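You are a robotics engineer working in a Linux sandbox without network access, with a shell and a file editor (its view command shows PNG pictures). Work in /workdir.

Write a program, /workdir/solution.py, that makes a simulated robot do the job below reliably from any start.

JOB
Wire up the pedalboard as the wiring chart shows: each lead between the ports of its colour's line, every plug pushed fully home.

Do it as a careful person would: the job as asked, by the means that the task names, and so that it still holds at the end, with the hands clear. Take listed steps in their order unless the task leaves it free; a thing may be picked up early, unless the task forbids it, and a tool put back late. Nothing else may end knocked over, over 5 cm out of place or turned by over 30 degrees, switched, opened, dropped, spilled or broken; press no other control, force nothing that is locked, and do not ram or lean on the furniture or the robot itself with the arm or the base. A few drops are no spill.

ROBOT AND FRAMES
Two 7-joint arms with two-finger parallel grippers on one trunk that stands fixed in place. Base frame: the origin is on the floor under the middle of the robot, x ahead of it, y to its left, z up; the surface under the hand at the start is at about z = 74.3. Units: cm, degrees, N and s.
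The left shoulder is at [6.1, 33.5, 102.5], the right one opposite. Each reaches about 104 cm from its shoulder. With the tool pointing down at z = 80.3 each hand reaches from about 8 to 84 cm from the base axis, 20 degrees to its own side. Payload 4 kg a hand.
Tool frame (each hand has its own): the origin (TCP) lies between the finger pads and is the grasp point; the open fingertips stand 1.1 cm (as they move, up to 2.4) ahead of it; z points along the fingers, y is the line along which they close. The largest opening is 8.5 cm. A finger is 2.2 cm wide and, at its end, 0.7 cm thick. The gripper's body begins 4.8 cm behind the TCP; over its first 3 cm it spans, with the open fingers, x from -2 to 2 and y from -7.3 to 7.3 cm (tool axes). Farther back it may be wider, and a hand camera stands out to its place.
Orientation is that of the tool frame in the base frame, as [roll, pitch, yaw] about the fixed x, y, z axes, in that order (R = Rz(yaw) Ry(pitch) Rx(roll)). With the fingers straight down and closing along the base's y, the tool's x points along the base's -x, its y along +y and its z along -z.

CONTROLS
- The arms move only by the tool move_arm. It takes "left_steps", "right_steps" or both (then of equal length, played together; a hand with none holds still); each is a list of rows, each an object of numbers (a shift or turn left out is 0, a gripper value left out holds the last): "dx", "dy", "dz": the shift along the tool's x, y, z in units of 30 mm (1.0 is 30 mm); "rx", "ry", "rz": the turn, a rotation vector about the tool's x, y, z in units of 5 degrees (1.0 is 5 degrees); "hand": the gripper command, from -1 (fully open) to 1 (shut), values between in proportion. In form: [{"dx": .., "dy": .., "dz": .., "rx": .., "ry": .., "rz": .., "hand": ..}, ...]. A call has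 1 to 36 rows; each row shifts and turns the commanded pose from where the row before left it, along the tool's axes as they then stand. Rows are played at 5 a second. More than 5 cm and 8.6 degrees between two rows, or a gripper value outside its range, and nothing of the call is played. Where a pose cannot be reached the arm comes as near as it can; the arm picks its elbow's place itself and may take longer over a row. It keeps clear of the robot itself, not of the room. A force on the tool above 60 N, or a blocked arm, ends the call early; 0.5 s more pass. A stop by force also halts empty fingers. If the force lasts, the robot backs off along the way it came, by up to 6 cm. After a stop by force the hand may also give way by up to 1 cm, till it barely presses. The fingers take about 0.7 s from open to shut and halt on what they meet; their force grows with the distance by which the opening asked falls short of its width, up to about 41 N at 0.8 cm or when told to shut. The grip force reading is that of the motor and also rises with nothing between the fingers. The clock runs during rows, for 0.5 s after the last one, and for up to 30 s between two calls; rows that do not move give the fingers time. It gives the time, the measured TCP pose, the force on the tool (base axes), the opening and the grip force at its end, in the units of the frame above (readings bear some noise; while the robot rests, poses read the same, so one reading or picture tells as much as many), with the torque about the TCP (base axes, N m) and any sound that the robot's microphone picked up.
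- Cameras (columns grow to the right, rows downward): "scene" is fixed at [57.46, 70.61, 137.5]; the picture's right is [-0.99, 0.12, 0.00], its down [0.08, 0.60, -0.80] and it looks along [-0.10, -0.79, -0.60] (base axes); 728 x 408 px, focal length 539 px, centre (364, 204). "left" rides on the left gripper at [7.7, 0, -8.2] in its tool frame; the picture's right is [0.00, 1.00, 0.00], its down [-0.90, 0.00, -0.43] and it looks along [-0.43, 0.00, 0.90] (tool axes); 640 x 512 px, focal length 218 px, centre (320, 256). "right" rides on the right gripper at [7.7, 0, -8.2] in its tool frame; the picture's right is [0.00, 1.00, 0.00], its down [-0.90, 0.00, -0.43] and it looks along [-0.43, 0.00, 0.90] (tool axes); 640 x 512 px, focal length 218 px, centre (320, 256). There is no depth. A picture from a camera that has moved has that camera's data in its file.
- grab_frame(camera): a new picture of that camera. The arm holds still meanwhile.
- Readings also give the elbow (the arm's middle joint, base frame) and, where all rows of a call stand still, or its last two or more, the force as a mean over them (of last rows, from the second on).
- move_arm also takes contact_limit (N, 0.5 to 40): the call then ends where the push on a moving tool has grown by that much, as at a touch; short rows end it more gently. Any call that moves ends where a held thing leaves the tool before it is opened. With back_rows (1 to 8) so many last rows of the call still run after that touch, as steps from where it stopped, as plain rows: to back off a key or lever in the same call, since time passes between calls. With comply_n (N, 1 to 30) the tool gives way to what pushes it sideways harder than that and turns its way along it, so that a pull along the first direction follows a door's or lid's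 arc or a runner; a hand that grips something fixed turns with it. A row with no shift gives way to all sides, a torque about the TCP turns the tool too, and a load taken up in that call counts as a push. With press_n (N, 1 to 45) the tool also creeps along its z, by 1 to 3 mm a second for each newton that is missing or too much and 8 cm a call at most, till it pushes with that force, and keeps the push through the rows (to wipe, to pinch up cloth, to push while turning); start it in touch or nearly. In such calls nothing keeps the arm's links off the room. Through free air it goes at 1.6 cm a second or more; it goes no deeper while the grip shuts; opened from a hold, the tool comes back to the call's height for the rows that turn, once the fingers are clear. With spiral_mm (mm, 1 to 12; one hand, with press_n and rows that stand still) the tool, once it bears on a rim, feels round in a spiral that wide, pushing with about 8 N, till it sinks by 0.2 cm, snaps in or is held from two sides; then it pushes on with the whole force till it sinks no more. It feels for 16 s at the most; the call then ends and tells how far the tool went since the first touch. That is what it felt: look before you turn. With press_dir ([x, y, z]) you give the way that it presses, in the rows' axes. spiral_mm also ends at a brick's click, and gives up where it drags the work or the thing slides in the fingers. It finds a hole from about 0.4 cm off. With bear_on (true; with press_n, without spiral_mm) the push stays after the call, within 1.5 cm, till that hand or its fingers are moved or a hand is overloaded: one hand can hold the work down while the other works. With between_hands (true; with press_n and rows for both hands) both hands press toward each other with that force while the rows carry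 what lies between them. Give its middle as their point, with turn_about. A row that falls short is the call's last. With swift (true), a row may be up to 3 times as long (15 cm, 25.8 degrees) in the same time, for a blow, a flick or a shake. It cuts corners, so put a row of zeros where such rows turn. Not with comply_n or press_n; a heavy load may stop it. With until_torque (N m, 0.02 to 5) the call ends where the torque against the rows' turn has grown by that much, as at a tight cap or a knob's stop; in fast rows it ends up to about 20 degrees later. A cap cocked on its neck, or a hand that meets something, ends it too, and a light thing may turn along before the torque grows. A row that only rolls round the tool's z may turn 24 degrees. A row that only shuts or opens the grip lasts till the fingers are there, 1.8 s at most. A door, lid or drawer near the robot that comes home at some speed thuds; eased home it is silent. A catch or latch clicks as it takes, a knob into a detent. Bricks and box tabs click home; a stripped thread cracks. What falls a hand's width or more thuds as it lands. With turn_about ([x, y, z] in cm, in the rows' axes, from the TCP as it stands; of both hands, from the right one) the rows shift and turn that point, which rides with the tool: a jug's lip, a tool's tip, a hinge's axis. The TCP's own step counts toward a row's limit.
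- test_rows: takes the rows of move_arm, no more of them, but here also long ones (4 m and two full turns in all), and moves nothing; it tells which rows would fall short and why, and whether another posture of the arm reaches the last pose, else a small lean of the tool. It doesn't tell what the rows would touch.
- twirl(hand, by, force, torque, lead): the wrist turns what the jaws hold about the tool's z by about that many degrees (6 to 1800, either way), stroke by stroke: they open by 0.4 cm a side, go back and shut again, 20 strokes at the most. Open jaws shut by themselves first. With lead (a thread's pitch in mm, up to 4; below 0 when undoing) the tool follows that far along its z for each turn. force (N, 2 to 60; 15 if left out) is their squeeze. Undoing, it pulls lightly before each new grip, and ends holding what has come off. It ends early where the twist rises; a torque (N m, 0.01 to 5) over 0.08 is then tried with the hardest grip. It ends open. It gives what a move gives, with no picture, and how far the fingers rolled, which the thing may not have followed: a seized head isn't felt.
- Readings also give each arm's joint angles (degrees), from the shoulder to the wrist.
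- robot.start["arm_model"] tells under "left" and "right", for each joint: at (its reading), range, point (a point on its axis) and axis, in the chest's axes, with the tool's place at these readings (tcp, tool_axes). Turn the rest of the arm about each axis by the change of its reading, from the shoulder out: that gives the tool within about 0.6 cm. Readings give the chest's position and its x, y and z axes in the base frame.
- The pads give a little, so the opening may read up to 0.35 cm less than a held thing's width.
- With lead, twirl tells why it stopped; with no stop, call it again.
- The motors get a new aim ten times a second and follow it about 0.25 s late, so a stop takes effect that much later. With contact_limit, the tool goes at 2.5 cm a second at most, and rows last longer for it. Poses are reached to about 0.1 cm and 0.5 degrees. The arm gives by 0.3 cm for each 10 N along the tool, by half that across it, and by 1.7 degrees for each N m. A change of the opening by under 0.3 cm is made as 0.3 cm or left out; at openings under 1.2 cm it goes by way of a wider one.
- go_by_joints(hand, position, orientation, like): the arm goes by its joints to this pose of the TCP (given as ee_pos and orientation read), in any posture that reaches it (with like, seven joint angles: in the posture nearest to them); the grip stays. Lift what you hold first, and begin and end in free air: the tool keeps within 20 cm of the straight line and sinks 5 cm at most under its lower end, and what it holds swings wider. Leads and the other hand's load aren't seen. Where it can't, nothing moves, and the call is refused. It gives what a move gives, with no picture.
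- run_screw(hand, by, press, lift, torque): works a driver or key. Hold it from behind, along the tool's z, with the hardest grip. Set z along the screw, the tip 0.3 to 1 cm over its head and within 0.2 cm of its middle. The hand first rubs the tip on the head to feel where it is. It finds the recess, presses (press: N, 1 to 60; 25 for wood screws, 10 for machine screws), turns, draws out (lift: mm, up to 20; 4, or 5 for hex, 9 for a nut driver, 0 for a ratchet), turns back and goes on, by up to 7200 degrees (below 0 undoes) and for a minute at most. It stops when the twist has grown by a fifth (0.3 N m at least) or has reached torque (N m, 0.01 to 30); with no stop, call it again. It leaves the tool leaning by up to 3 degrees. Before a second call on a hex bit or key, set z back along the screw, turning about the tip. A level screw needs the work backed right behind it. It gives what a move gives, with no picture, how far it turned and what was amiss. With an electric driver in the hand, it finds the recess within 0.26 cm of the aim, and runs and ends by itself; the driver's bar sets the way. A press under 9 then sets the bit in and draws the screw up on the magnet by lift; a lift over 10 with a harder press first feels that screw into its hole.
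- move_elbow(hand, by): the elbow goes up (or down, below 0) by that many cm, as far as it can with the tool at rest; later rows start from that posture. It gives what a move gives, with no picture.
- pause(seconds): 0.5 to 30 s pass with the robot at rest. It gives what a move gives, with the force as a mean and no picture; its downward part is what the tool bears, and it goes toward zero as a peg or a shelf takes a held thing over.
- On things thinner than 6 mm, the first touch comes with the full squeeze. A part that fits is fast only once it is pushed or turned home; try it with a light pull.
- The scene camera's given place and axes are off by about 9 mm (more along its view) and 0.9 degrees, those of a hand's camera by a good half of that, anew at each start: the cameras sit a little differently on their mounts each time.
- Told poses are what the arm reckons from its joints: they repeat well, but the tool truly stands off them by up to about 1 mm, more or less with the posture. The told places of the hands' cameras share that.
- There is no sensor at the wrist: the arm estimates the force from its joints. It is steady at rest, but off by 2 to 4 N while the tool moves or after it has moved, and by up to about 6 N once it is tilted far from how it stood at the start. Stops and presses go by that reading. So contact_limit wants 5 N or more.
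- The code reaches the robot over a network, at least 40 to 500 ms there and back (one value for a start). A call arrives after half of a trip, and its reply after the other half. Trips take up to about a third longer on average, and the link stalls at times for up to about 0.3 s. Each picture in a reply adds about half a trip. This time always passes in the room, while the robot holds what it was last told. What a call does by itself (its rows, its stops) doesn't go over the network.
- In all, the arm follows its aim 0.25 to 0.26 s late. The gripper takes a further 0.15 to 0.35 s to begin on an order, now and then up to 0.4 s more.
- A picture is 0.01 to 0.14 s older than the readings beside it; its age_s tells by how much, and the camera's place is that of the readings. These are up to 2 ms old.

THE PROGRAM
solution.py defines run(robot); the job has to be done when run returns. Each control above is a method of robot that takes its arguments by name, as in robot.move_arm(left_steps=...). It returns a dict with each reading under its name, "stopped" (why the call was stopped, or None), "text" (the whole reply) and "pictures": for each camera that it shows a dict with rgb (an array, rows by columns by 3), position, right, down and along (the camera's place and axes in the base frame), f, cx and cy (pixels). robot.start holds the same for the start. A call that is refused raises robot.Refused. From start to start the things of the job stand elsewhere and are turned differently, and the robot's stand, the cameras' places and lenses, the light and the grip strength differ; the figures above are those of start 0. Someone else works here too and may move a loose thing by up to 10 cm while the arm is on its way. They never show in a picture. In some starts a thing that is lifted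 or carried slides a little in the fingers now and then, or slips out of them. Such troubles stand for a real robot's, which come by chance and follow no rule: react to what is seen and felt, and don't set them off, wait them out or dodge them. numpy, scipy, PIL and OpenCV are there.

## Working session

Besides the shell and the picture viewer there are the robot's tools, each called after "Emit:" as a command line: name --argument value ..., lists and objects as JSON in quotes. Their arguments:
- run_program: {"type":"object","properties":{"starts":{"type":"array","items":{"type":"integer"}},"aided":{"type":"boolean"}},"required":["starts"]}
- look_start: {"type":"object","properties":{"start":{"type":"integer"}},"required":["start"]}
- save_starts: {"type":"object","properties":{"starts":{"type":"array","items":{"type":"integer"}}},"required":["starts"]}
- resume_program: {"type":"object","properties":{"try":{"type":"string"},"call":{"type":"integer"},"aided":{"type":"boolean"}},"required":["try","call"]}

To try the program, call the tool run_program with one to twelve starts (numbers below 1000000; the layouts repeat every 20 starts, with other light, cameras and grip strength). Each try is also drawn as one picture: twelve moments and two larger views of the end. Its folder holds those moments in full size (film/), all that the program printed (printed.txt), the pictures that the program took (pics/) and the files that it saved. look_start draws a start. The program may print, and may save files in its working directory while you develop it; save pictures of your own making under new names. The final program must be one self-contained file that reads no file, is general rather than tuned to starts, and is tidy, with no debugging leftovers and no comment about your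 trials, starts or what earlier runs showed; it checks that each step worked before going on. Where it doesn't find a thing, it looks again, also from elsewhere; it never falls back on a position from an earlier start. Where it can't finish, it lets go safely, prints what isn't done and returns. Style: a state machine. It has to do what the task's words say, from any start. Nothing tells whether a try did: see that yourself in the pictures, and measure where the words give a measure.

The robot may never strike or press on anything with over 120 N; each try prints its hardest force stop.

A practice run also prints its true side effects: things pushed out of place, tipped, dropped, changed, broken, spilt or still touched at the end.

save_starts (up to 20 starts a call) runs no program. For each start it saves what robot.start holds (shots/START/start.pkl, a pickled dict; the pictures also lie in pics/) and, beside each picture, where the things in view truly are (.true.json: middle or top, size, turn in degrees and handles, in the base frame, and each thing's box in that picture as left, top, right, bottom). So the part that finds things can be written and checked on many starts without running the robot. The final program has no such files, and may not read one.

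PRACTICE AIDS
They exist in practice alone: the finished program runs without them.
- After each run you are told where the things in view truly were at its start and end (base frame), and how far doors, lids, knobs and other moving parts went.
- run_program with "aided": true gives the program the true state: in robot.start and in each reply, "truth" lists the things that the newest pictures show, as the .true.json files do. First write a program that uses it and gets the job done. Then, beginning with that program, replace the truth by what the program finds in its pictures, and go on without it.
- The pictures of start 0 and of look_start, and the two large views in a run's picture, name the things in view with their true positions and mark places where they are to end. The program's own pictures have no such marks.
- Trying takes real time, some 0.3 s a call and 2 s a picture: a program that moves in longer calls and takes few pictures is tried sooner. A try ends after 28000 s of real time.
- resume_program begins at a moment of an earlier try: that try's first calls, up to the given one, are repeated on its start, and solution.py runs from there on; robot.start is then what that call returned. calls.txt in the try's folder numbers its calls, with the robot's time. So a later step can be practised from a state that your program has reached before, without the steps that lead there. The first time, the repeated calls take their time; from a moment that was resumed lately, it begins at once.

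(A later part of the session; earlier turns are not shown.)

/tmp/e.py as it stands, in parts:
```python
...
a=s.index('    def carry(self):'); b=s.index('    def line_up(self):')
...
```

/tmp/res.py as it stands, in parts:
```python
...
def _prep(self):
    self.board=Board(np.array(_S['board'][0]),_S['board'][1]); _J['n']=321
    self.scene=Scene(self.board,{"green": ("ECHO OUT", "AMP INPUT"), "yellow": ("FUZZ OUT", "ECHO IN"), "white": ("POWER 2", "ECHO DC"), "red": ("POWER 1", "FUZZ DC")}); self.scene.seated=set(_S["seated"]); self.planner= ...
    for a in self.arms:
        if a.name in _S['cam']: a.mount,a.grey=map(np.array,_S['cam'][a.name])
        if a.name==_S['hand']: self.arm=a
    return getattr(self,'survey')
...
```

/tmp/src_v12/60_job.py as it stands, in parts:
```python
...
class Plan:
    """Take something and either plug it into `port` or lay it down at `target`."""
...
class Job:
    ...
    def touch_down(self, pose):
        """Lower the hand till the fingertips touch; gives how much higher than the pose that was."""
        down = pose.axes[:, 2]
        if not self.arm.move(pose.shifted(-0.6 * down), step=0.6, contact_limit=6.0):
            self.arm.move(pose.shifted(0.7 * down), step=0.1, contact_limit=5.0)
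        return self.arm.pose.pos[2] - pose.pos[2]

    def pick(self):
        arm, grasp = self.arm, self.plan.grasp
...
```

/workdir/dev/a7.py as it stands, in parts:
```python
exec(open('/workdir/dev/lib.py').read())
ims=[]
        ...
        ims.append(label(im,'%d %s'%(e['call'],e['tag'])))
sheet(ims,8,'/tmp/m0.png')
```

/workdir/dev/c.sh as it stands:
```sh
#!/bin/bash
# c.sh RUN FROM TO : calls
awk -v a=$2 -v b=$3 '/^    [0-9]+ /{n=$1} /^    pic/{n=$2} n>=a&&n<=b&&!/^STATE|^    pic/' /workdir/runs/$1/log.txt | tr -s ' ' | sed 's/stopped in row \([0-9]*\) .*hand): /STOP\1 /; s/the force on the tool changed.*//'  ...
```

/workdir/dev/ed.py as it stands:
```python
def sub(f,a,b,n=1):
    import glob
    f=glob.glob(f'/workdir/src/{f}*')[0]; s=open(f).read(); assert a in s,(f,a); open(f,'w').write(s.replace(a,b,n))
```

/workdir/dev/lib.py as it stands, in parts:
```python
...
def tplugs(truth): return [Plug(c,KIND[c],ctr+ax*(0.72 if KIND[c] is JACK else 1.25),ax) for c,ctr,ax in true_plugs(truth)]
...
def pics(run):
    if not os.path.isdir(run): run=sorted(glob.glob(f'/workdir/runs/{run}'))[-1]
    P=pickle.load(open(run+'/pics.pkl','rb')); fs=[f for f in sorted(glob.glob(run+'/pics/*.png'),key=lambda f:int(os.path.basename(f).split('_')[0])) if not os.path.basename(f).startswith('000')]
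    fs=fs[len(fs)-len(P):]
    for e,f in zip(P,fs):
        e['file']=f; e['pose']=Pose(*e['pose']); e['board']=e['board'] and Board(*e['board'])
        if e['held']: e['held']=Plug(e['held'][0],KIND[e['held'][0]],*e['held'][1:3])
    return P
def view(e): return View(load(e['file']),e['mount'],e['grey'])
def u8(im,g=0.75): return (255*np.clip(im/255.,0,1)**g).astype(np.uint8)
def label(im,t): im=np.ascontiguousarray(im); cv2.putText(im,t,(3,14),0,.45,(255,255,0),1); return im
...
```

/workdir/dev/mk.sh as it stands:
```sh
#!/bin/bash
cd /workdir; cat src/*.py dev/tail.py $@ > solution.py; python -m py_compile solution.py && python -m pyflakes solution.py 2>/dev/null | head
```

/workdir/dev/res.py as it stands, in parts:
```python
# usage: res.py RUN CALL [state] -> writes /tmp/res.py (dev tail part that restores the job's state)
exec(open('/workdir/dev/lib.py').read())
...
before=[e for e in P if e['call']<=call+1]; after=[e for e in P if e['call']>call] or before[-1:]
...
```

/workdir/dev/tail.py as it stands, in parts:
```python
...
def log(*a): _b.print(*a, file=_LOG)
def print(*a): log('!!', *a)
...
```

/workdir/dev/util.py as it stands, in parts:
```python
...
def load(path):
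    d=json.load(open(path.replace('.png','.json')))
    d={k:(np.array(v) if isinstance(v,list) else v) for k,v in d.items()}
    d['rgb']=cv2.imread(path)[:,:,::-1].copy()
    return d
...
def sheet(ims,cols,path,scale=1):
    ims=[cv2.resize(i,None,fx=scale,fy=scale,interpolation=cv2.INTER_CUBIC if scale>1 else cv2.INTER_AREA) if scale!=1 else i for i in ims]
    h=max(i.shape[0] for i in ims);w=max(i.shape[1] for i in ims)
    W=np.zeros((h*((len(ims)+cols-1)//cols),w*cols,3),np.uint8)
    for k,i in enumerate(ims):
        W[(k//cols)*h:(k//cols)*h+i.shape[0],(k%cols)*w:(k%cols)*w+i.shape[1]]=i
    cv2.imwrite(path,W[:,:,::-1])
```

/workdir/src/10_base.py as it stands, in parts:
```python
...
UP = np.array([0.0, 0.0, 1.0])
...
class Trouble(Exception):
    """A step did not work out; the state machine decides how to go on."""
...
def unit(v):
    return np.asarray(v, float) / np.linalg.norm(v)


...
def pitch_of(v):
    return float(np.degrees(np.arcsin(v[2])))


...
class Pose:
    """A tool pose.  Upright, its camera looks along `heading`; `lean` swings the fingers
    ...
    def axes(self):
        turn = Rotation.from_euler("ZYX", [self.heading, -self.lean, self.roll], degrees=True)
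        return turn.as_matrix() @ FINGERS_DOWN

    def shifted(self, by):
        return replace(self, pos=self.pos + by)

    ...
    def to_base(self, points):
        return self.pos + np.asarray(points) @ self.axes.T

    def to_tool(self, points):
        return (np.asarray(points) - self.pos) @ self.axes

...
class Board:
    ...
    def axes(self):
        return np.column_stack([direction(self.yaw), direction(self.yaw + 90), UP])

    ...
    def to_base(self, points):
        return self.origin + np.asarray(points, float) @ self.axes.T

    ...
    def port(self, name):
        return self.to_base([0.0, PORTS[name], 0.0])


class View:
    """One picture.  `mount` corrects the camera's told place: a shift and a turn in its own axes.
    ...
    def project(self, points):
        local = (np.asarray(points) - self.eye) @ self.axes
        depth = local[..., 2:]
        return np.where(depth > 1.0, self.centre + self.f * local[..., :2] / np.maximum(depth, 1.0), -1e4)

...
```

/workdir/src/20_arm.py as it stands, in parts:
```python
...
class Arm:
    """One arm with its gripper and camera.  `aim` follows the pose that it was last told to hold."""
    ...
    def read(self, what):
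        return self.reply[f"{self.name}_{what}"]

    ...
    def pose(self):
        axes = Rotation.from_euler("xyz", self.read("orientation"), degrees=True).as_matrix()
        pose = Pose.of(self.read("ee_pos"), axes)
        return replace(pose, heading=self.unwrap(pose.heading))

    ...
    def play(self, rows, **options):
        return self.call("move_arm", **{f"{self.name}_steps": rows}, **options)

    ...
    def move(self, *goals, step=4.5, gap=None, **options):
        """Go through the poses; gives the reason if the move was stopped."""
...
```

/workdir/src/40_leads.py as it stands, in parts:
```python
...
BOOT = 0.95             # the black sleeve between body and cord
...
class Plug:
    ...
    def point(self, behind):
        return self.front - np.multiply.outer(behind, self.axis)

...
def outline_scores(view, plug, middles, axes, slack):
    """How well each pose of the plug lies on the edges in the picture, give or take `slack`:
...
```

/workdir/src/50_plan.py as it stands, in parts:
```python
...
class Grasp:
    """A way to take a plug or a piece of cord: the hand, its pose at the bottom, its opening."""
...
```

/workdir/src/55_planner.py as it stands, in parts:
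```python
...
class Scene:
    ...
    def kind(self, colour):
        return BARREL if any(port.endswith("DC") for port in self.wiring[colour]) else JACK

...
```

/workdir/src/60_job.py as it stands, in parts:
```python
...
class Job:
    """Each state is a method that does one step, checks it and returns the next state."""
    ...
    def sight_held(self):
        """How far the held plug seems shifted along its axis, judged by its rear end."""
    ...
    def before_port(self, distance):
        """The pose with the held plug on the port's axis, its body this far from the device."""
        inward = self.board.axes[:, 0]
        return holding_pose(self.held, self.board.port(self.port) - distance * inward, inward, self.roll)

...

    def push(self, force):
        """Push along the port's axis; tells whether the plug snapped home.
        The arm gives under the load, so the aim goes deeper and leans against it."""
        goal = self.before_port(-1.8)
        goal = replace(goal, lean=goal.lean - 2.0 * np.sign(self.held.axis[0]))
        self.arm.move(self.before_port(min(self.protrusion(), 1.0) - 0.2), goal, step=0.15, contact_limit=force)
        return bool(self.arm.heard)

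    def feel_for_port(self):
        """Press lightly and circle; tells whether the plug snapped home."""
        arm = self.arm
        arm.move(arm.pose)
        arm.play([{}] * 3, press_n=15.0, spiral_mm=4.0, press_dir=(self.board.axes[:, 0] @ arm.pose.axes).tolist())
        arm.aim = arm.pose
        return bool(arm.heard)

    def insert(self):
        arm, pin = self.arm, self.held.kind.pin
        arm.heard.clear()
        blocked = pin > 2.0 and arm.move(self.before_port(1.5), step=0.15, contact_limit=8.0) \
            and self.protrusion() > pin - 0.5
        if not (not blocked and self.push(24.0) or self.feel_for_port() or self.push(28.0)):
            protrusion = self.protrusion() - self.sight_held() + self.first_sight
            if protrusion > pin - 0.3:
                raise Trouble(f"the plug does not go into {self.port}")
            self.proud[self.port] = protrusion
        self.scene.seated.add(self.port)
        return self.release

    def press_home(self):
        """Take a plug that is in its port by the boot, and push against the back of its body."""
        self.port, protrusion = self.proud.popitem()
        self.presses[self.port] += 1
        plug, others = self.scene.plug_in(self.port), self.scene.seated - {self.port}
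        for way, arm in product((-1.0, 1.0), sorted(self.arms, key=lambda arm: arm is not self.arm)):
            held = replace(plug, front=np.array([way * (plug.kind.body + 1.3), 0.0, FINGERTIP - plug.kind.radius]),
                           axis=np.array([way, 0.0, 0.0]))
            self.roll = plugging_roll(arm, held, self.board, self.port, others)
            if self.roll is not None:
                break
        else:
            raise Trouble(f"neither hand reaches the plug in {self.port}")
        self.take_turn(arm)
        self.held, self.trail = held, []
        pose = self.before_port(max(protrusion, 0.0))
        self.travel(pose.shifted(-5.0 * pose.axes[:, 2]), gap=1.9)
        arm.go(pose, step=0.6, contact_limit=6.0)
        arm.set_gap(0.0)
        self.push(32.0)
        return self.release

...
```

```bash
cd /workdir; cat > /tmp/v.py <<'EOF'
exec(open('/workdir/dev/lib.py').read())
ims=[]
for e in pics(sys.argv[1]):
    if str(e['call']) in sys.argv[2:]:
        v=view(e)
        if e['held']:
            h=e['held']; p=replace(h,front=e['pose'].to_base(h.front),axis=e['pose'].axes@h.axis)
            im=cv2.resize(u8(v.rgb[170:400,270:370]),None,fx=3,fy=3,interpolation=cv2.INTER_CUBIC)
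            for s in (-h.kind.pin,0,h.kind.body,h.kind.body+BOOT):
                u=(v.project(p.point(s))-[270,170]+0.5)*3-0.5; cv2.line(im,(int(u[0])-60,int(u[1])),(int(u[0])-45,int(u[1])),(0,255,255),1)
            u=(v.project(e['board'].port(e['port']))-[270,170]+0.5)*3-0.5; cv2.circle(im,(int(u[0]),int(u[1])),3,(255,0,255),1)
        else:
            u=v.project(e['board'].to_base([-4,-18.8,0])).astype(int); u=np.clip(u,[50,115],[590,397])
            im=cv2.resize(u8(v.rgb[u[1]-115:u[1]+115,u[0]-50:u[0]+50]),None,fx=3,fy=3,interpolation=cv2.INTER_CUBIC)
        ims.append(label(im,'%d %s'%(e['call'],e['tag'])))
sheet(ims,6,'/tmp/m0.png')
EOF
python /tmp/v.py 020_start5006 181 184 190 202 412 415; grep -n "spir" -B3 -A2 runs/020_start501*/log.txt | grep -v -e STATE -e "pic " | cut -c15-190
```

```text
5010/log.txt-188-    129 r 14 {'cont': 8.0} t261 [-4.2  -3.01  1.77] h-0 l-0 r-0 F [-6.3 -3.4  3.4] gap 1.36    
5010/log.txt-189-    130 r 23 {'cont': 24.0} t266 [-2.63 -3.02  1.6 ] h0 l-0 r-1 F [ 1.5  1.9 -1.1] gap 1.36  stopped in row 19 (right hand): the force on the tool changed by a
5010/log.txt-190-    131 r 1  t267 [-2.63 -3.02  1.6 ] h0 l-0 r-1 F [ 1.3  1.7 -0.6] gap 1.36    
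5010/log.txt:191:    132 r 3 {'pres': 15.0, 'spir': 4.0} t271 [-2.14 -2.92  1.71] h-0 l-2 r-3 F [-2.5 -1.1  0.2] gap 1.32 snap stopped in row 3 (right hand): it sank and bears 
5010/log.txt-193-    133 r 1  t272 [-2.14 -2.92  1.71] h-0 l-2 r-3 F [-2.2 -0.7 -0.2] gap 1.32    

5015/log.txt-95-    69 r 14 {'cont': 8.0} t109 [ -5.13 -18.81   1.75] h-0 l0 r-0 F [ 0.4 -0.7  1.9] gap 1.36  stopped in row 11 (right hand): the force on the tool changed by a
5015/log.txt-96-    70 r 1  t110 [ -5.15 -18.81   1.71] h-0 l0 r-0 F [ 0.6 -0.7  1.6] gap 1.36    
5015/log.txt:97:    71 r 3 {'pres': 15.0, 'spir': 4.0} t113 [ -3.42 -18.77   1.81] h-0 l-1 r-0 F [-1.9 -0.8  1.9] gap 1.36  stopped in row 3 (right hand): it sank and bears aga
5015/log.txt-98-    72 r 19 {'cont': 28.0} t117 [ -2.14 -18.81   1.64] h0 l-0 r-0 F [-23.6  -1.9   6.7] gap 1.36 snap   

5015/log.txt-314-    212 r 14 {'cont': 8.0} t409 [-4.24 -2.96  1.78] h-0 l-0 r-0 F [-2.7 -2.7  1.3] gap 1.36    
5015/log.txt-315-    213 r 23 {'cont': 24.0} t414 [-1.75 -2.98  1.49] h0 l0 r-0 F [-14.7  -4.6   0.4] gap 1.33    
5015/log.txt-316-    214 r 1  t415 [-1.75 -2.98  1.49] h-0 l0 r-0 F [ 2.  -2.3 -1.8] gap 1.33    
5015/log.txt:317:    215 r 3 {'pres': 15.0, 'spir': 4.0} t417 [-1.65 -2.96  1.51] h-0 l-0 r-1 F [-1.8 -1.7 -0.7] gap 1.33 snap stopped in row 3 (right hand): it sank and bears 
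5015/log.txt-319-    216 r 1  t418 [-1.65 -2.96  1.51] h-0 l-0 r-1 F [-1.3 -1.3 -1.2] gap 1.33    

5018/log.txt-132-    93 l 14 {'cont': 8.0} t168 [ -4.36 -10.95   1.72] h0 l-0 r0 F [-1.8 -1.   0. ] gap 1.36  stopped in row 14 (left hand): the force on the tool changed by as
5018/log.txt-133-    94 l 26 {'cont': 24.0} t173 [ -3.35 -10.97   1.65] h0 l-1 r1 F [ 0.   0.3 -2.5] gap 1.36  stopped in row 20 (left hand): the force on the tool changed by a
5018/log.txt-134-    95 l 1  t174 [ -3.35 -10.97   1.65] h0 l-1 r1 F [ 0.9  0.4 -2.2] gap 1.36    
5018/log.txt:135:    96 l 3 {'pres': 15.0, 'spir': 4.0} t184 [ -2.32 -10.94   1.74] h-1 l-2 r2 F [ 1.2  1.6 -0.5] gap 1.36 snap stopped in row 3 (left hand): it sank and bears 
5018/log.txt-137-    97 l 1  t185 [ -2.31 -10.95   1.77] h-1 l-3 r2 F [ 1.4  2.3 -0.1] gap 1.36    

5018/log.txt-169-    117 l 14 {'cont': 8.0} t233 [-5.23 -2.93  1.67] h180 l1 r0 F [ 0.7 -0.6  0. ] gap 1.36  stopped in row 10 (left hand): the force on the tool changed by as 
5018/log.txt-170-    118 l 1  t234 [-5.26 -2.92  1.63] h180 l0 r0 F [ 0.5 -0.9  1. ] gap 1.36    
5018/log.txt:171:    119 l 3 {'pres': 15.0, 'spir': 4.0} t237 [-3.43 -2.99  1.81] h180 l1 r-0 F [-0.4  0.9  0.5] gap 1.36  stopped in row 3 (left hand): it sank and bears again
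5018/log.txt-172-    120 l 20 {'cont': 28.0} t242 [-1.85 -2.98  1.54] h180 l-0 r-1 F [-18.8   3.1   1.5] gap 1.32 snap   

5018/log.txt-206-    141 l 14 {'cont': 8.0} t286 [-5.23  2.99  1.68] h0 l-0 r-0 F [-2.2 -0.6 -1. ] gap 1.36  stopped in row 9 (left hand): the force on the tool changed by as m
5018/log.txt-207-    142 l 1  t287 [-5.26  2.97  1.67] h0 l-0 r0 F [-1.8 -0.8 -1.5] gap 1.36    
5018/log.txt:208:    143 l 3 {'pres': 15.0, 'spir': 4.0} t291 [-3.45  3.05  1.74] h0 l-1 r0 F [-1.3 -1.2 -2.2] gap 1.32  stopped in row 3 (left hand): it sank and bears again, 
5018/log.txt-209-    144 l 20 {'cont': 28.0} t296 [-2.26  3.03  1.6 ] h-0 l-0 r1 F [-24.5   4.8   4.6] gap 1.32 snap   
```

View /tmp/m0.png

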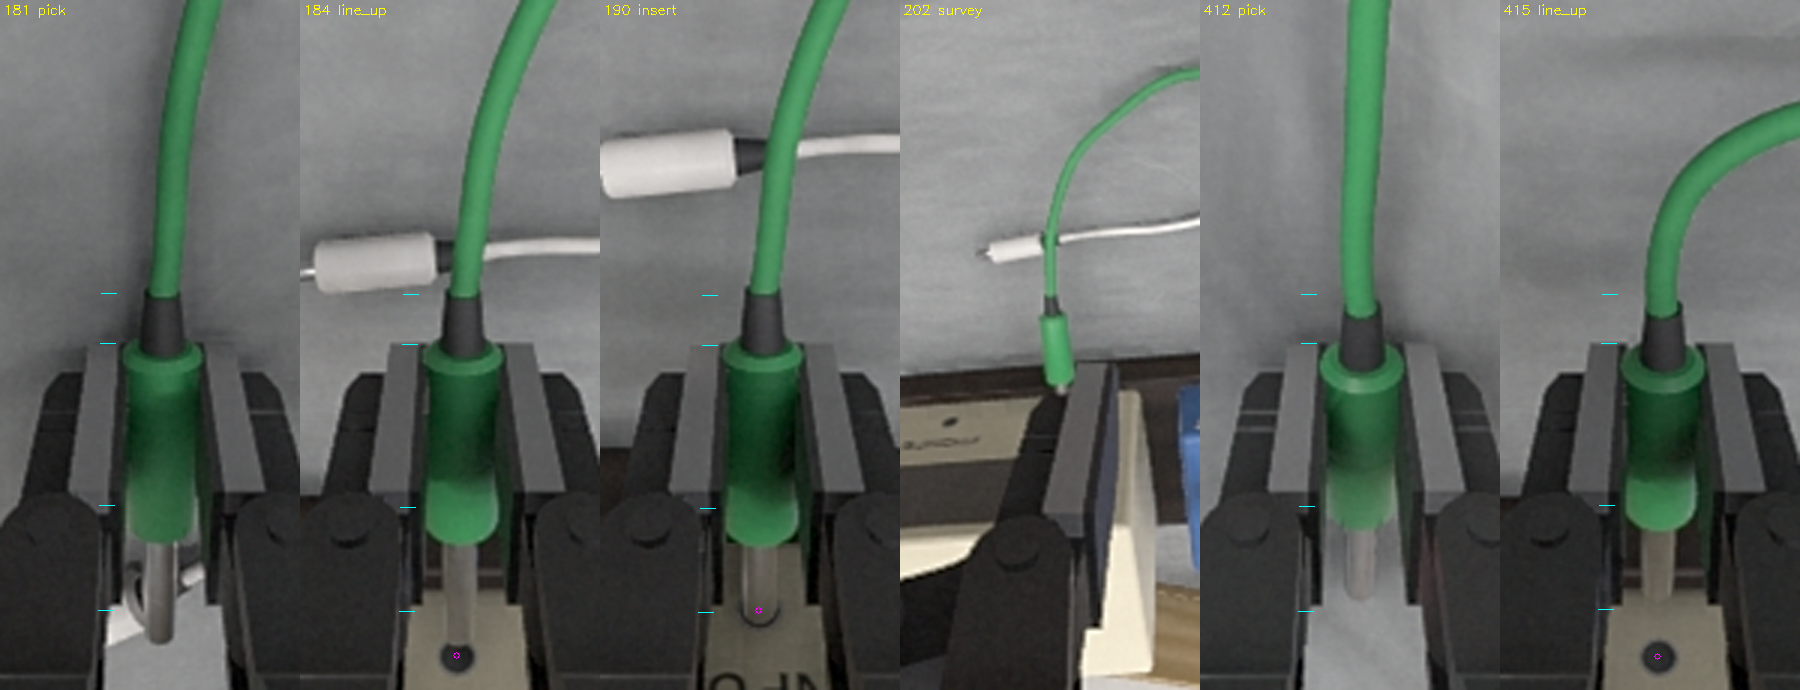

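```bash
cd /workdir; cat > dev/a20.py <<'EOF'
exec(open('/workdir/dev/lib.py').read())
import re
def est(v,pose,h):
    s,p=[a.ravel() for a in np.meshgrid(np.arange(-.8,.81,.04),np.arange(-15,15.1,.75),indexing='ij')]
    ax=np.cos(np.radians(p))[:,None]*h.axis-np.sin(np.radians(p))[:,None]*np.array([0,0,1.])
    mid=h.grip+(h.kind.hold-h.kind.body/2+s)[:,None]*ax
    m=outline_scores(v,h,pose.to_base(mid),ax@pose.axes.T,0.12)
    m=ndimage.gaussian_filter(m.reshape(41,41,5),(2,1.5,0))
    sc=m[...,1]+m[...,2:4].mean(axis=-1); k=sc.argmax()
    return s[k],p[k],m.reshape(-1,5)[k]
for pat in sys.argv[1:]:
  for r in sorted(glob.glob('/workdir/runs/'+pat)):
    L=open(r+'/log.txt').read(); first=None
    for e in pics(r):
        if e['tag'] not in('pick','line_up') or not e['held']: continue
        h=e['held']; v=View(load(e['file']),e['mount'],e['grey']/(2 if h.colour=='white' else 1))
        s,p,m=est(v,e['pose'],h)
        if e['tag']=='pick': first=(s,p); continue
        tr=''
        if e['truth']:
            T=[t for t in tplugs(e['truth']) if t.colour==h.colour]
            if T:
                t=min(T,key=lambda t:np.linalg.norm(t.grip-e['pose'].pos))
                tip=e['pose'].to_tool(t.point(-t.kind.pin))-h.point(-h.kind.pin); tr='true p%+.1f tipup%+.2f'%(-pitch_of(t.axis@e['pose'].axes),-tip[2])
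        seg=L.split('pic %d\n'%e['call'])[1].split('STATE release')[0]
        print(r[-9:],e['call'],h.colour[0],'fwd' if h.axis[0]<0 else 'rev','pick s%+.2f p%+.1f'%first,'line s%+.2f p%+.1f'%(s,p),m[1:4],tr,'SPIRAL' if 'spir' in seg else '')
EOF
python dev/a20.py '01[5-8]*' '020*' > /tmp/a20.txt; grep -c . /tmp/a20.txt; grep -E " [gy] " /tmp/a20.txt | cut -c1-130 | awk 'NR%2==0 || /SPIRAL/'
```

```text
185
5_start16 171 g fwd pick s+0.04 p+0.8 line s+0.12 p+3.8 [0.78 0.87 0.94] true p-0.0 tipup+0.09 
5_start16 219 y fwd pick s+0.04 p+2.2 line s+0.16 p+4.5 [0.84 0.82 0.92] true p+1.4 tipup+0.24 
15_start2 190 g fwd pick s+0.24 p+5.2 line s+0.28 p+7.5 [0.73 0.85 0.91] true p+2.9 tipup+0.63 SPIRAL
15_start2 236 y fwd pick s+0.00 p+2.2 line s+0.00 p+3.8 [0.66 0.78 0.92] true p+0.3 tipup+0.06 
15_start7 146 g rev pick s-0.08 p+6.0 line s-0.08 p+11.2 [0.82 0.55 0.48] true p+0.0 tipup+0.01 
15_start7 192 y fwd pick s-0.04 p+1.5 line s+0.04 p+3.8 [0.76 0.84 0.93] true p-0.1 tipup+0.08 
16_start1 95 g fwd pick s+0.04 p+0.8 line s+0.08 p+3.0 [0.79 0.87 0.95] true p-0.3 tipup+0.00 
16_start1 119 y fwd pick s+0.00 p+2.2 line s+0.04 p+5.2 [0.83 0.85 0.91] true p-0.0 tipup-0.05 SPIRAL
16_start1 145 y fwd pick s+0.00 p+2.2 line s+0.00 p+3.0 [0.84 0.85 0.94] true p-0.0 tipup-0.08 
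6_start10 106 g fwd pick s+0.00 p+1.5 line s+0.04 p+3.0 [0.76 0.87 0.93] true p+0.0 tipup-0.03 
6_start10 154 y fwd pick s-0.04 p+2.2 line s-0.04 p+3.8 [0.79 0.87 0.92] true p+0.2 tipup+0.01 
16_start3 193 g fwd pick s+0.00 p+3.8 line s+0.00 p+6.0 [0.77 0.86 0.92] true p+3.0 tipup+0.31 
16_start3 215 y fwd pick s-0.04 p+2.2 line s+0.00 p+3.8 [0.81 0.84 0.92] true p+0.1 tipup+0.03 SPIRAL
16_start3 241 y fwd pick s+0.00 p+1.5 line s-0.08 p+3.8 [0.78 0.87 0.91] true p+1.4 tipup+0.11 
16_start6 282 g fwd pick s+0.12 p+6.8 line s+0.12 p+8.2 [0.74 0.88 0.94] true p+4.5 tipup+0.60 SPIRAL
16_start6 334 y fwd pick s+0.04 p+2.2 line s-0.04 p+3.0 [0.83 0.88 0.88] true p-0.1 tipup+0.03 
16_start8 114 g fwd pick s-0.04 p+0.8 line s+0.00 p+3.8 [0.73 0.85 0.93] true p-0.1 tipup+0.05 SPIRAL
16_start8 164 y fwd pick s+0.04 p+1.5 line s+0.08 p+3.8 [0.83 0.68 0.89] true p-0.1 tipup+0.02 
16_start9 72 g fwd pick s+0.08 p+1.5 line s+0.16 p+3.0 [0.78 0.87 0.95] true p+0.2 tipup+0.02 
16_start9 135 y fwd pick s+0.12 p+2.2 line s+0.20 p+3.8 [0.79 0.83 0.94] true p+0.1 tipup+0.11 
_start112 72 g fwd pick s+0.04 p+1.5 line s+0.20 p+3.8 [0.73 0.87 0.92] true p+0.1 tipup+0.14 
_start112 120 y fwd pick s+0.00 p+2.2 line s+0.08 p+2.2 [0.79 0.88 0.9 ] true p-0.1 tipup+0.15 
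_start215 197 g fwd pick s+0.00 p+1.5 line s+0.08 p+3.8 [0.58 0.84 0.93] true p-0.1 tipup+0.11 
_start215 550 y fwd pick s+0.00 p+2.2 line s+0.00 p+2.2 [0.75 0.86 0.91] true p+0.2 tipup+0.05 
_start317 93 g rev pick s-0.20 p+5.2 line s-0.28 p+12.0 [0.82 0.51 0.44] true p+0.1 tipup+0.06 SPIRAL
_start317 141 y fwd pick s+0.00 p+1.5 line s-0.08 p+1.5 [0.78 0.88 0.92] true p+0.1 tipup+0.01 
_start418 91 g fwd pick s+0.00 p+1.5 line s+0.08 p+3.0 [0.81 0.88 0.93] true p-0.0 tipup-0.11 SPIRAL
_start418 137 y fwd pick s-0.04 p+2.2 line s+0.08 p+3.0 [0.78 0.87 0.94] true p+0.1 tipup-0.12 
_start519 48 g fwd pick s+0.04 p+0.8 line s+0.12 p+2.2 [0.74 0.85 0.94] true p-1.5 tipup-0.13 SPIRAL
_start519 74 g fwd pick s+0.04 p+0.8 line s+0.16 p+4.5 [0.83 0.85 0.94] true p-0.0 tipup+0.07 
_start519 122 y fwd pick s+0.00 p+2.2 line s+0.12 p+4.5 [0.81 0.88 0.92] true p-0.1 tipup+0.06 
_start614 91 g fwd pick s+0.04 p+0.8 line s+0.04 p+3.0 [0.75 0.86 0.94] true p-0.0 tipup+0.02 
_start614 137 y rev pick s-0.12 p+4.5 line s-0.24 p+6.8 [0.89 0.48 0.82] true p-0.0 tipup+0.00 SPIRAL
start1015 187 g fwd pick s+0.00 p+0.0 line s+0.00 p+3.0 [0.79 0.85 0.93]  SPIRAL
start1015 213 y fwd pick s+0.00 p+2.2 line s+0.12 p+3.8 [0.77 0.88 0.89]  SPIRAL
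start1015 268 y fwd pick s+0.00 p-2.2 line s+0.08 p-0.8 [0.78 0.88 0.87]  SPIRAL
start2006 175 g fwd pick s+0.04 p+0.8 line s+0.08 p+3.8 [0.78 0.87 0.94]  
start2006 242 y fwd pick s+0.00 p+2.2 line s-0.04 p+2.2 [0.85 0.85 0.94]  
start3003 132 g fwd pick s+0.08 p+0.8 line s+0.12 p+3.0 [0.76 0.83 0.91]  
start3003 180 y fwd pick s+0.00 p+1.5 line s+0.04 p+3.8 [0.84 0.83 0.86]  
start4002 135 g fwd pick s+0.00 p+0.8 line s+0.08 p+2.2 [0.69 0.85 0.93]  
start4002 179 y fwd pick s-0.08 p+2.2 line s+0.08 p+1.5 [0.73 0.88 0.94]  
start5006 184 g fwd pick s+0.08 p+7.5 line s+0.12 p+9.8 [0.79 0.87 0.92]  SPIRAL
start5006 237 g fwd pick s-0.04 p+0.8 line s-0.04 p+3.0 [0.73 0.88 0.94]  
start5006 289 y fwd pick s+0.00 p+2.2 line s+0.04 p+3.0 [0.8  0.86 0.94]  
start5006 415 g fwd pick s+0.16 p-3.0 line s+0.20 p-0.8 [0.73 0.87 0.95]  SPIRAL
start5010 48 g fwd pick s+0.00 p+0.8 line s+0.00 p+3.0 [0.71 0.84 0.91]  
start5010 127 y fwd pick s+0.08 p+2.2 line s+0.04 p+4.5 [0.85 0.79 0.9 ]  SPIRAL
start5015 67 g fwd pick s+0.00 p+0.8 line s+0.04 p+3.0 [0.8  0.84 0.93]  SPIRAL
start5015 210 y fwd pick s+0.04 p+3.0 line s+0.00 p+3.8 [0.78 0.88 0.88]  SPIRAL
start5018 67 g fwd pick s+0.00 p+1.5 line s+0.12 p+3.0 [0.63 0.87 0.93]  
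start5018 91 g fwd pick s+0.00 p+0.8 line s+0.08 p+3.8 [0.77 0.86 0.94]  SPIRAL
start5018 115 y rev pick s-0.08 p+6.0 line s-0.12 p+6.8 [0.92 0.6  0.83]  SPIRAL
start5018 139 y fwd pick s+0.00 p+1.5 line s+0.08 p+4.5 [0.84 0.84 0.89]  SPIRAL
```

```bash
cd /workdir; for a in "015_start2 190" "016_start6 282" "016_start3 193" "016_start3 241" "018_start1015 268"; do set -- $a; dev/c.sh $1 $(($2-10)) $(($2+7)) 130 | grep -A14 aimed | grep -v SIGHT; echo; done; grep -h "aimed plug" runs/01[5-8]*/log.txt runs/020*/log.txt | grep -E " [gy]\[" | sed -E 's/.*\[ *(\S+) +(\S+) +(\S+) *\] h\S+ p(\S+) .*/\4 \3/' | sort -n | awk '{printf "%s/%s ", $1,$2}'
```

```text
 aimed plug left g[-19.59 -0.69 -3.57] h61 p1 s1.00 heading 61 roll 0 gap 2.4 -> ECHO OUT None
 183 l 3 t328 [-19.85 -1.22 4.9 ] h61 l0 r-0 F [-1.2 -1.1 0.6] gap 2.41 
 184 l 11 {'cont': 6.0} t332 [-19.81 -1.22 -1.51] h61 l-0 r-0 F [-1. -0.1 0.2] gap 2.41 
 185 l 13 {'cont': 5.0} t334 [-19.82 -1.19 -2.06] h61 l-0 r-0 F [-0.7 1. 1.5] gap 2.41 STOP8 
 186 l 1 t335 [-19.84 -1.2 -2.03] h61 l-0 r-0 F [-1.9 0.9 1. ] gap 1.37 
 188 l 2 {'cont': 9.0} t338 [-19.85 -1.17 1.46] h61 l-0 r-0 F [-1.4 0.6 -0.2] gap 1.37 
 189 l 15 {'cont': 9.0} t347 [ -7.02 -11.04 1.8 ] h0 l0 r0 F [-0.6 -0.5 -0.3] gap 1.32 
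 191 l 1 t348 [ -6.04 -11.03 1.83] h0 l0 r0 F [-0.8 0.2 0.5] gap 1.32 
 192 l 14 {'cont': 8.0} t351 [ -5.28 -11.04 1.82] h0 l-0 r0 F [-0.8 -0.6 -0.1] gap 1.32 STOP10 
 193 l 1 t352 [ -5.29 -11.04 1.8 ] h0 l0 r0 F [-0.7 -0.1 0.2] gap 1.32 
 194 l 3 {'pres': 15.0, 'spir': 4.0} t359 [ -3.24 -11.07 1.49] h-0 l-3 r0 F [-2. -0.8 -0.1] gap 1.32 STOP3 it sank and bears again
 195 l 20 {'cont': 28.0} t364 [ -2.25 -11.09 1.47] h-0 l-1 r1 F [-2.2 -0.5 -1.1] gap 1.37 snap STOP20 
 196 l 1 t365 [ -2.26 -11.09 1.47] h-0 l-0 r1 F [-1.3 -0.4 0. ] gap 1.37 

 aimed plug right g[-13.82 -16.2 -3.66] h-31 p3 s1.00 heading -31 roll 0 gap 2.4 -> AMP INPUT None
 275 r 3 t482 [-14.33 -15.96 4.81] h-31 l0 r0 F [ 0. -0.1 -0.7] gap 2.41 
 276 r 11 {'cont': 6.0} t485 [-14.31 -15.95 -1.57] h-31 l0 r0 F [ 0. 0.3 -0.3] gap 2.41 
 277 r 13 {'cont': 5.0} t487 [-14.33 -15.98 -2.09] h-31 l0 r-0 F [-0.2 0.5 0.3] gap 2.41 STOP10 
 278 r 1 t489 [-14.32 -15.99 -2.05] h-31 l0 r-0 F [0. 0.4 0.7] gap 1.37 
 280 r 2 {'cont': 9.0} t491 [-14.34 -16. 1.45] h-31 l0 r-0 F [ 0.2 0.2 -1. ] gap 1.37 
 281 r 12 {'cont': 9.0} t497 [ -6.91 -18.78 1.83] h0 l0 r0 F [0.8 0.5 0.2] gap 1.37 
 283 r 1 t498 [ -5.91 -18.77 1.79] h0 l0 r0 F [ 1.6 0.2 -0.6] gap 1.37 
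 284 r 14 {'cont': 8.0} t500 [ -5.31 -18.7 1.75] h0 l-0 r0 F [ 0.3 0.4 -0.9] gap 1.37 STOP9 
 285 r 1 t501 [ -5.34 -18.75 1.77] h0 l0 r0 F [ 0.5 0.3 -1.2] gap 1.37 
 286 r 3 {'pres': 15.0, 'spir': 4.0} t512 [ -3.15 -18.82 1.7 ] h0 l-6 r1 F [-1.8 0.8 0.2] gap 1.37 STOP3 it sank and bears again, 
 287 r 18 {'cont': 28.0} t516 [ -2.27 -18.76 1.59] h0 l-0 r-0 F [-0.6 0.7 -0.8] gap 1.37 snap STOP18 
 288 r 1 t517 [ -2.27 -18.76 1.59] h0 l-0 r-0 F [-0.2 0.7 -0.2] gap 1.37 

 aimed plug right g[-11.9 -18.78 -3.84] h-29 p2 s0.98 heading -29 roll 0 gap 2.4 -> AMP INPUT None
 186 r 3 t428 [-12.51 -18.47 4.76] h-29 l-0 r-0 F [ 0.9 -0.7 2.2] gap 2.36 
 187 r 11 {'cont': 6.0} t432 [-12.57 -18.49 -1.62] h-29 l-0 r-0 F [-0.8 0.9 2.2] gap 2.36 
 188 r 13 {'cont': 5.0} t434 [-12.49 -18.47 -2.12] h-29 l-0 r-0 F [1.2 0.5 2.8] gap 2.36 STOP8 
 189 r 1 t436 [-12.49 -18.48 -2.08] h-29 l-0 r-0 F [-1. 1.1 2.5] gap 1.36 
 191 r 2 {'cont': 9.0} t439 [-12.53 -18.51 1.5 ] h-29 l-0 r-0 F [ 0.1 -0.9 0.2] gap 1.32 
 192 r 11 {'cont': 9.0} t445 [ -7.02 -18.82 1.74] h0 l0 r0 F [1. 2.1 0.9] gap 1.36 
 194 r 1 t447 [ -6.1 -18.78 1.73] h0 l-0 r0 F [ 0.7 -0.1 1.5] gap 1.36 
 195 r 14 {'cont': 8.0} t451 [ -4.32 -18.82 1.66] h0 l-0 r0 F [-1.5 0.9 -1. ] gap 1.36 
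 196 r 23 {'cont': 24.0} t457 [ -2.4 -18.78 1.67] h0 l-0 r-1 F [-0.3 -0.5 1.1] gap 1.32 snap STOP23 
 197 r 1 t458 [ -2.41 -18.78 1.67] h0 l-0 r-1 F [ 1.1 -0.1 1.3] gap 1.32 
 198 r 1 t460 [ -2.41 -18.78 1.66] h0 l-0 r-1 F [0.9 0.3 1.2] gap 2.0 
 199 r 3 t462 [ -2.37 -18.76 5.67] h0 l-0 r-1 F [ 3.4 -0.8 0.3] gap 2.0 

 aimed plug left y[-20.43 22.44 -3.78] h77 p3 s0.99 heading 77 roll 0 gap 2.4 -> FUZZ OUT None
 234 l 3 t548 [-20.62 21.92 4.93] h78 l-0 r0 F [-0.8 1.7 -0.2] gap 2.4 
 235 l 11 {'cont': 6.0} t552 [-20.59 21.87 -1.5 ] h78 l-0 r0 F [-0.1 1.5 -0.8] gap 2.4 
 236 l 13 {'cont': 5.0} t555 [-20.51 21.86 -2.1 ] h78 l-0 r0 F [ 0. 1.8 -0.5] gap 2.4 STOP10 
 237 l 1 t556 [-20.48 21.86 -2.06] h78 l-0 r0 F [0.4 2.3 0.1] gap 1.36 
 239 l 2 {'cont': 9.0} t560 [-20.56 21.91 1.49] h78 l-0 r0 F [-0.8 1.7 -2. ] gap 1.36 
 240 l 27 {'cont': 9.0} t573 [-7.09 2.96 1.77] h-0 l0 r0 F [-0.6 1.2 -0.7] gap 1.28 
 242 l 1 t575 [-6.05 2.96 1.75] h0 l-0 r0 F [-0.7 1.9 -1.2] gap 1.28 
 243 l 14 {'cont': 8.0} t579 [-4.25 2.98 1.69] h0 l-0 r0 F [-4.9 3.8 -1.3] gap 1.28 
 244 l 23 {'cont': 24.0} t584 [-2.28 2.98 1.67] h0 l0 r1 F [ 2.4 1. -3.5] gap 1.28 snap STOP22 
 245 l 1 t585 [-2.28 2.98 1.67] h0 l0 r1 F [ 2.4 1.1 -3.2] gap 1.28 
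 246 l 1 t588 [-2.27 2.97 1.69] h0 l-0 r1 F [-1.7 1.7 -0.8] gap 1.96 
 247 l 3 t589 [-2.54 2.94 5.65] h0 l-0 r1 F [-0.6 1.4 -1. ] gap 1.96 

 aimed plug right y[-13.56 18.47 -3.58] h54 p-1 s0.99 heading 54 roll 0 gap 2.4 -> FUZZ OUT None
 261 r 3 t556 [-13.79 18.03 5.11] h55 l-1 r0 F [-0.2 0.6 -1.7] gap 2.39 
 262 r 11 {'cont': 6.0} t560 [-13.87 17.99 -1.26] h55 l-1 r0 F [ 0.1 0. -0.8] gap 2.39 
 263 r 6 {'cont': 5.0} t562 [-13.83 18.01 -1.85] h55 l-1 r0 F [-0.7 0. -1.8] gap 2.39 
 264 r 1 t563 [-13.84 18.01 -1.85] h55 l-1 r0 F [-0.8 0. -1.8] gap 1.32 
 266 r 2 {'cont': 9.0} t566 [-13.88 17.99 1.52] h55 l-1 r0 F [ 0. 0.8 -1.4] gap 1.32 
 267 r 21 {'cont': 9.0} t577 [-6.84 3.02 1.81] h0 l-0 r0 F [ 0.1 -0.5 -0.8] gap 1.32 
 269 r 1 t578 [-5.83 2.97 1.8 ] h-0 l-0 r0 F [-0.7 0.7 -1. ] gap 1.32 
 270 r 14 {'cont': 8.0} t581 [-5.27 3. 1.68] h0 l-0 r-0 F [-0.8 0.3 -1.5] gap 1.27 STOP9 
 271 r 1 t582 [-5.29 3.01 1.81] h0 l-0 r0 F [-1.5 0.6 -1.1] gap 1.27 
 272 r 3 {'pres': 15.0, 'spir': 4.0} t586 [-4.42 2.96 2.29] h1 l-2 r0 F [-1.2 0.8 -2.5] gap 1.27 STOP3 it sank and bears again, or
 273 r 27 {'cont': 28.0} t592 [-2.28 3.08 1.64] h0 l-0 r-0 F [-25. -4. 5.2] gap 1.27 snap 
 274 r 1 t593 [-2.28 3.07 1.64] h0 l-0 r-0 F [ 1.5 0.9 -1.8] gap 1.27 

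-6/-3.71 -2/-3.8 -2/-3.85 -2/-3.86 -2/-3.88 -1/-3.58 -1/-3.79 -1/-3.79 -1/-3.8 -1/-3.81 -1/-3.82 -1/-3.84 -1/-3.85 -1/-3.86 -1/-3.86 -1/-3.88 -1/-3.88 -1/-3.91 -1/-3.91 -1/-3.91 -1/-3.93 -0/-3.82 -0/-3.83 -0/-3.83 -0/-3.83 -0/-3.83 -0/-3.85 -0/-3.86 -0/-3.87 -0/-3.88 -0/-3.9 -0/-3.9 -0/-3.92 -0/-3.92 -0/-3.93 -0/-4.03 0/-3.68 0/-3.72 0/-3.83 0/-3.85 0/-3.86 0/-3.87 0/-3.91 0/-3.91 0/-3.93 0/-3.96 1/-3.57 1/-3.78 1/-3.78 1/-3.84 1/-3.89 1/-3.91 2/-3.7 2/-3.72 2/-3.76 2/-3.76 2/-3.78 2/-3.78 2/-3.79 2/-3.82 2/-3.82 2/-3.82 2/-3.82 2/-3.82 2/-3.83 2/-3.83 2/-3.83 2/-3.84 2/-3.84 2/-3.84 2/-3.84 2/-3.85 2/-3.86 2/-3.87 3/-3.66 3/-3.73 3/-3.76 3/-3.78 3/-3.8 3/-3.8 3/-3.81 3/-3.85 3/-3.85 3/-3.85 3/-3.87 4/-3.77 4/-3.78 4/-3.83 4/-3.88 4/-3.89 4/-3.89 4/-3.94 5/-3.77 9/-3.95 
```

```bash
cd /workdir; cat > /tmp/e.py <<'EOF'
exec(open('/workdir/dev/ed.py').read())
s=open('/workdir/src/60_job.py').read()
a=s.index('    def push(self, force):'); b=s.index('    def press_home(self):')
s=s[:a]+'''    def push(self, force):
        """Push along the port's axis; tells whether the plug snapped home.
        The arm gives under the load, so the aim goes deeper and leans against it."""
        now, goal = self.protrusion(), self.before_port(-1.8)
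        goal = replace(goal, lean=goal.lean - 2.0 * np.sign(self.held.axis[0]))
        self.arm.move(self.before_port(now), self.before_port(min(now, 1.0) - 0.2), goal, step=0.15, contact_limit=force)
        return bool(self.arm.heard)

    def feel_for_port(self):
        """Press lightly and circle; tells whether the plug snapped home.
        If the pin goes in away from where it was aimed, the plug lies tilted in the fingers."""
        arm, held = self.arm, self.held
        arm.move(arm.pose)
        arm.play([{}] * 3, press_n=15.0, spiral_mm=4.0, press_dir=(self.board.axes[:, 0] @ arm.pose.axes).tolist())
        arm.aim = arm.pose
        rear = held.point(held.kind.body)
        axis = unit(arm.pose.to_tool(self.board.port(self.port)) * [1.0, 0.0, 1.0] - rear)
        if self.protrusion() < held.kind.pin - 0.7 and 2.5 < abs(pitch_of(axis)) < 12.0:
            self.held = replace(held, front=rear + held.kind.body * axis, axis=axis)
        return bool(arm.heard)

    def insert(self):
        arm, pin = self.arm, self.held.kind.pin
        arm.heard.clear()
        blocked = pin > 2.0 and arm.move(self.before_port(1.5), step=0.15, contact_limit=8.0) \\
            and self.protrusion() > pin - 0.5
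        if not (not blocked and self.push(24.0) or self.feel_for_port() or self.push(28.0)):
            protrusion = self.protrusion() - self.sight_held() + self.first_sight
            if protrusion > min(pin - 0.3, 1.2):
                raise Trouble(f"the plug does not go into {self.port}")
            self.proud[self.port] = protrusion
        self.scene.seated.add(self.port)
        return self.release

'''+s[b:]
open('/workdir/src/60_job.py','w').write(s)
sub('20','''        down = pose.axes[:, 2]
        if not self.move(pose.shifted(-0.6 * down), step=0.6, contact_limit=6.0):
            self.move(pose.shifted(past * down), step=0.1, contact_limit=5.0)
''','''        down = pose.axes[:, 2]
        for _ in range(2):      # a jump in the force reading can pass for a touch
            if not self.move(pose.shifted(-0.6 * down), step=0.6, contact_limit=6.0):
                self.move(pose.shifted(past * down), step=0.1, contact_limit=5.0)
                break
''')
EOF
python /tmp/e.py
cat >> dev/res.py <<'EOF'
e=before[-1]
if e['held'] and state not in('survey','inspect'):
    pk=[q for q in before if q['tag']=='pick'][-1]
    open('/tmp/res.py','a').write(f'''
def _prep2(self):
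    n=_prep(self); self.held=Plug({e['held'].colour!r},self.scene.kind({e['held'].colour!r}),np.array({e['held'].front.tolist()}),np.array({e['held'].axis.tolist()}))
    self.port={e['port']!r}; self.roll=0.0; self.first_sight=0.0
    self.trail=[Pose(np.array({pk['pose'].pos.tolist()}),*{[float(x) for x in astuple(pk['pose'])[1:]]})]
    self.plan=Plan('plug',Grasp(self.arm,replace(self.held,front=self.trail[0].to_base(self.held.front),axis=self.trail[0].axes@self.held.axis),self.trail[0],2.4,False),self.port)
    if n==self.line_up: self.trail+=[self.trail[0].shifted(3.5*UP),self.arm.pose]
    return n
Job.prepare=_prep2
''')
EOF
python dev/res.py 020_start5006 184 line_up; cat >> /tmp/res.py <<'EOF'
def survey(self): return self.inspect if not hasattr(self,'protrusions') else None
Job.survey=survey
EOF
dev/mk.sh /tmp/res.py
```

```text
[] right
```

Emit:
resume_program --try "020_start5006" --call 184

```text
start 5006: the program ran to its end; ended at 378 s after 23 calls; force stops 0; side effects: none; picture: runs/021_start5006/film.png
truly, at the start (base frame, cm): yellow patch lead middle [37.4, 11.1, 74.3]; yellow plug middle [35.8, 31.5, 74.6], turned 12.0 degrees; yellow plug middle [39.3, -9.2, 74.6], turned 25.0 degrees; green patch lead middle [61.4, 2.8, 74.3]; green plug middle [60.8, 23.2, 74.6], turned 13.0 degrees; green plug middle [62.1, -17.6, 74.6], turned 9.0 degrees; red power lead middle [42.8, 6.7, 74.3]; red plug middle [41.9, 29.1, 74.6], turned 75.0 degrees; red plug middle [44.1, -15.6, 74.6], turned 14.0 degrees; white power lead middle [58.5, 11.0, 74.3]; white plug middle [59.4, 33.3, 74.6], turned 11.0 degrees; white plug middle [58.0, -11.4, 74.6], turned 6.0 degrees
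truly, at the end (base frame, cm): yellow patch lead middle [37.4, 11.1, 74.3]; yellow plug middle [35.8, 31.5, 74.6], turned 12.0 degrees; yellow plug middle [39.3, -9.2, 74.6], turned 25.0 degrees; green patch lead middle [52.2, 1.9, 76.1]; green plug middle [52.4, 21.2, 74.6], turned 150.0 degrees; green plug middle [64.1, -9.8, 78.5], turned 92.0 degrees; red power lead middle [42.8, 6.7, 74.3]; red plug middle [41.9, 29.1, 74.6], turned 75.0 degrees; white power lead middle [53.1, 10.2, 74.5]; white plug middle [52.3, 32.2, 74.6], turned 169.0 degrees; white plug middle [57.0, -11.7, 74.6], turned 6.0 degrees; wiring chart middle [92.9, -5.6, 91.1], turned -109.0 degrees
seated 1 moves 0 setbacks 0 t 377.6
```

```bash
cd /workdir; cut -c1-150 runs/021_start5006/log.txt | grep -v "pic " | head -24
```

```text
STATE _prep2
STATE line_up
  SIGHT -0.05999999999999872
    186 r 1  t331 [ -5.86 -18.79   1.72] h0 l-0 r0 F [-0.6  0.7 -1.4] gap 1.33    
STATE insert
    187 r 14 {'cont': 8.0} t334 [ -5.26 -18.75   1.75] h0 l-0 r0 F [-1.8 -0.3 -2.4] gap 1.33  stopped in row 9 (right hand): the force on the tool cha
    188 r 1  t334 [ -5.26 -18.75   1.75] h0 l-0 r0 F [-1.4 -0.1 -2.8] gap 1.33    
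    189 r 3 {'pres': 15.0, 'spir': 4.0} t350 [ -3.13 -18.76   1.52] h-0 l-8 r-1 F [-1.7  2.4 -2.5] gap 1.29  stopped in row 3 (right hand): it sank an
    190 r 21 {'cont': 28.0} t354 [ -2.66 -18.78   1.51] h0 l-7 r0 F [-1.   2.1 -0.6] gap 1.29  stopped in row 14 (right hand): the force on the tool c
  SIGHT -0.09999999999999876
STATE release
    192 r 1  t355 [ -2.67 -18.78   1.5 ] h0 l-7 r0 F [-3.   1.4 -0.6] gap 1.29    
    193 r 1  t356 [ -2.57 -18.78   1.55] h0 l-7 r-0 F [-2.1  1.2 -1. ] gap 1.77    
    194 r 3  t358 [ -2.19 -18.82   5.45] h0 l-7 r0 F [-1.7  2.6 -0.9] gap 2.04    
STATE press_home
    195 r 6  t360 [ -5.62 -18.79   6.76] h0 l0 r-0 F [-1.7  1.1 -2.5] gap 2.04    
    196 r 9 {'cont': 6.0} t362 [ -5.52 -18.79   1.63] h0 l0 r-0 F [-1.4  1.  -0.4] gap 2.04    
    197 r 1  t364 [ -5.51 -18.8    1.61] h0 l1 r-0 F [-1.   1.  -0.4] gap 0.71    
    198 r 17 {'cont': 32.0} t368 [ -4.89 -18.7    1.58] h0 l-0 r-0 F [-31.3  -2.9   7.8] gap 0.71 snap   
STATE release
    199 r 1  t369 [ -4.9  -18.73   1.62] h0 l0 r-1 F [-3.7  0.5 -1. ] gap 0.71    
    200 r 1  t370 [ -4.82 -18.75   1.49] h0 l0 r-1 F [-1.2  1.8 -1.7] gap 1.39    
    201 r 3  t371 [ -4.87 -18.69   5.57] h0 l0 r-1 F [-1.2  0.4 -0.6] gap 1.39    
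STATE survey
```

```bash
cd /workdir; cat > /tmp/e.py <<'EOF'
exec(open('/workdir/dev/ed.py').read())
sub('60','''        If the pin goes in away from where it was aimed, the plug lies tilted in the fingers."""''','''        If the pin goes in away from where it was aimed, the plug lies high or low in the fingers, and tilted."""''')
sub('60','''        rear = held.point(held.kind.body)
        axis = unit(arm.pose.to_tool(self.board.port(self.port)) * [1.0, 0.0, 1.0] - rear)
        if self.protrusion() < held.kind.pin - 0.7 and 2.5 < abs(pitch_of(axis)) < 12.0:
            self.held = replace(held, front=rear + held.kind.body * axis, axis=axis)
''','''        mouth, protrusion = arm.pose.to_tool(self.board.port(self.port)) * [1.0, 0.0, 1.0], self.protrusion()
        toward = unit(mouth - held.point(held.kind.body))
        if protrusion < held.kind.pin - 0.7 and 2.5 < abs(pitch_of(toward)) < 12.0:
            axis = unit(held.axis + toward)
            self.held = replace(held, front=mouth - protrusion * axis, axis=axis)
''')
EOF
python /tmp/e.py; cp /tmp/res.py /tmp/res184.py
python dev/res.py 020_start5006 188 insert; sed -i 's/^def _prep2/def _x(): pass\ndef _prep2/' /tmp/res.py; cat >> /tmp/res.py <<'EOF'
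def survey(self): return self.inspect if not hasattr(self,'protrusions') else None
Job.survey=survey
def insert(self):
    arm=self.arm; p0=Arm.play; m0=Arm.move
    Arm.play=lambda *a,**k:None; Arm.move=lambda *a,**k:None
    self.feel_for_port(); Arm.play=p0; Arm.move=m0; log(self.held)
    if not self.push(28.0): self.proud[self.port]=self.protrusion()
    self.scene.seated.add(self.port)
    return self.release
Job.insert=insert
EOF
dev/mk.sh /tmp/res.py; sed -n 186,190p runs/020_start5006/calls.txt | cut -c1-150
```

```text
[] right
186 333.4 s move_arm
187 334.3 s move_arm
188 347.4 s move_arm
189 351.1 s move_arm
190 351.3 s grab_frame
```

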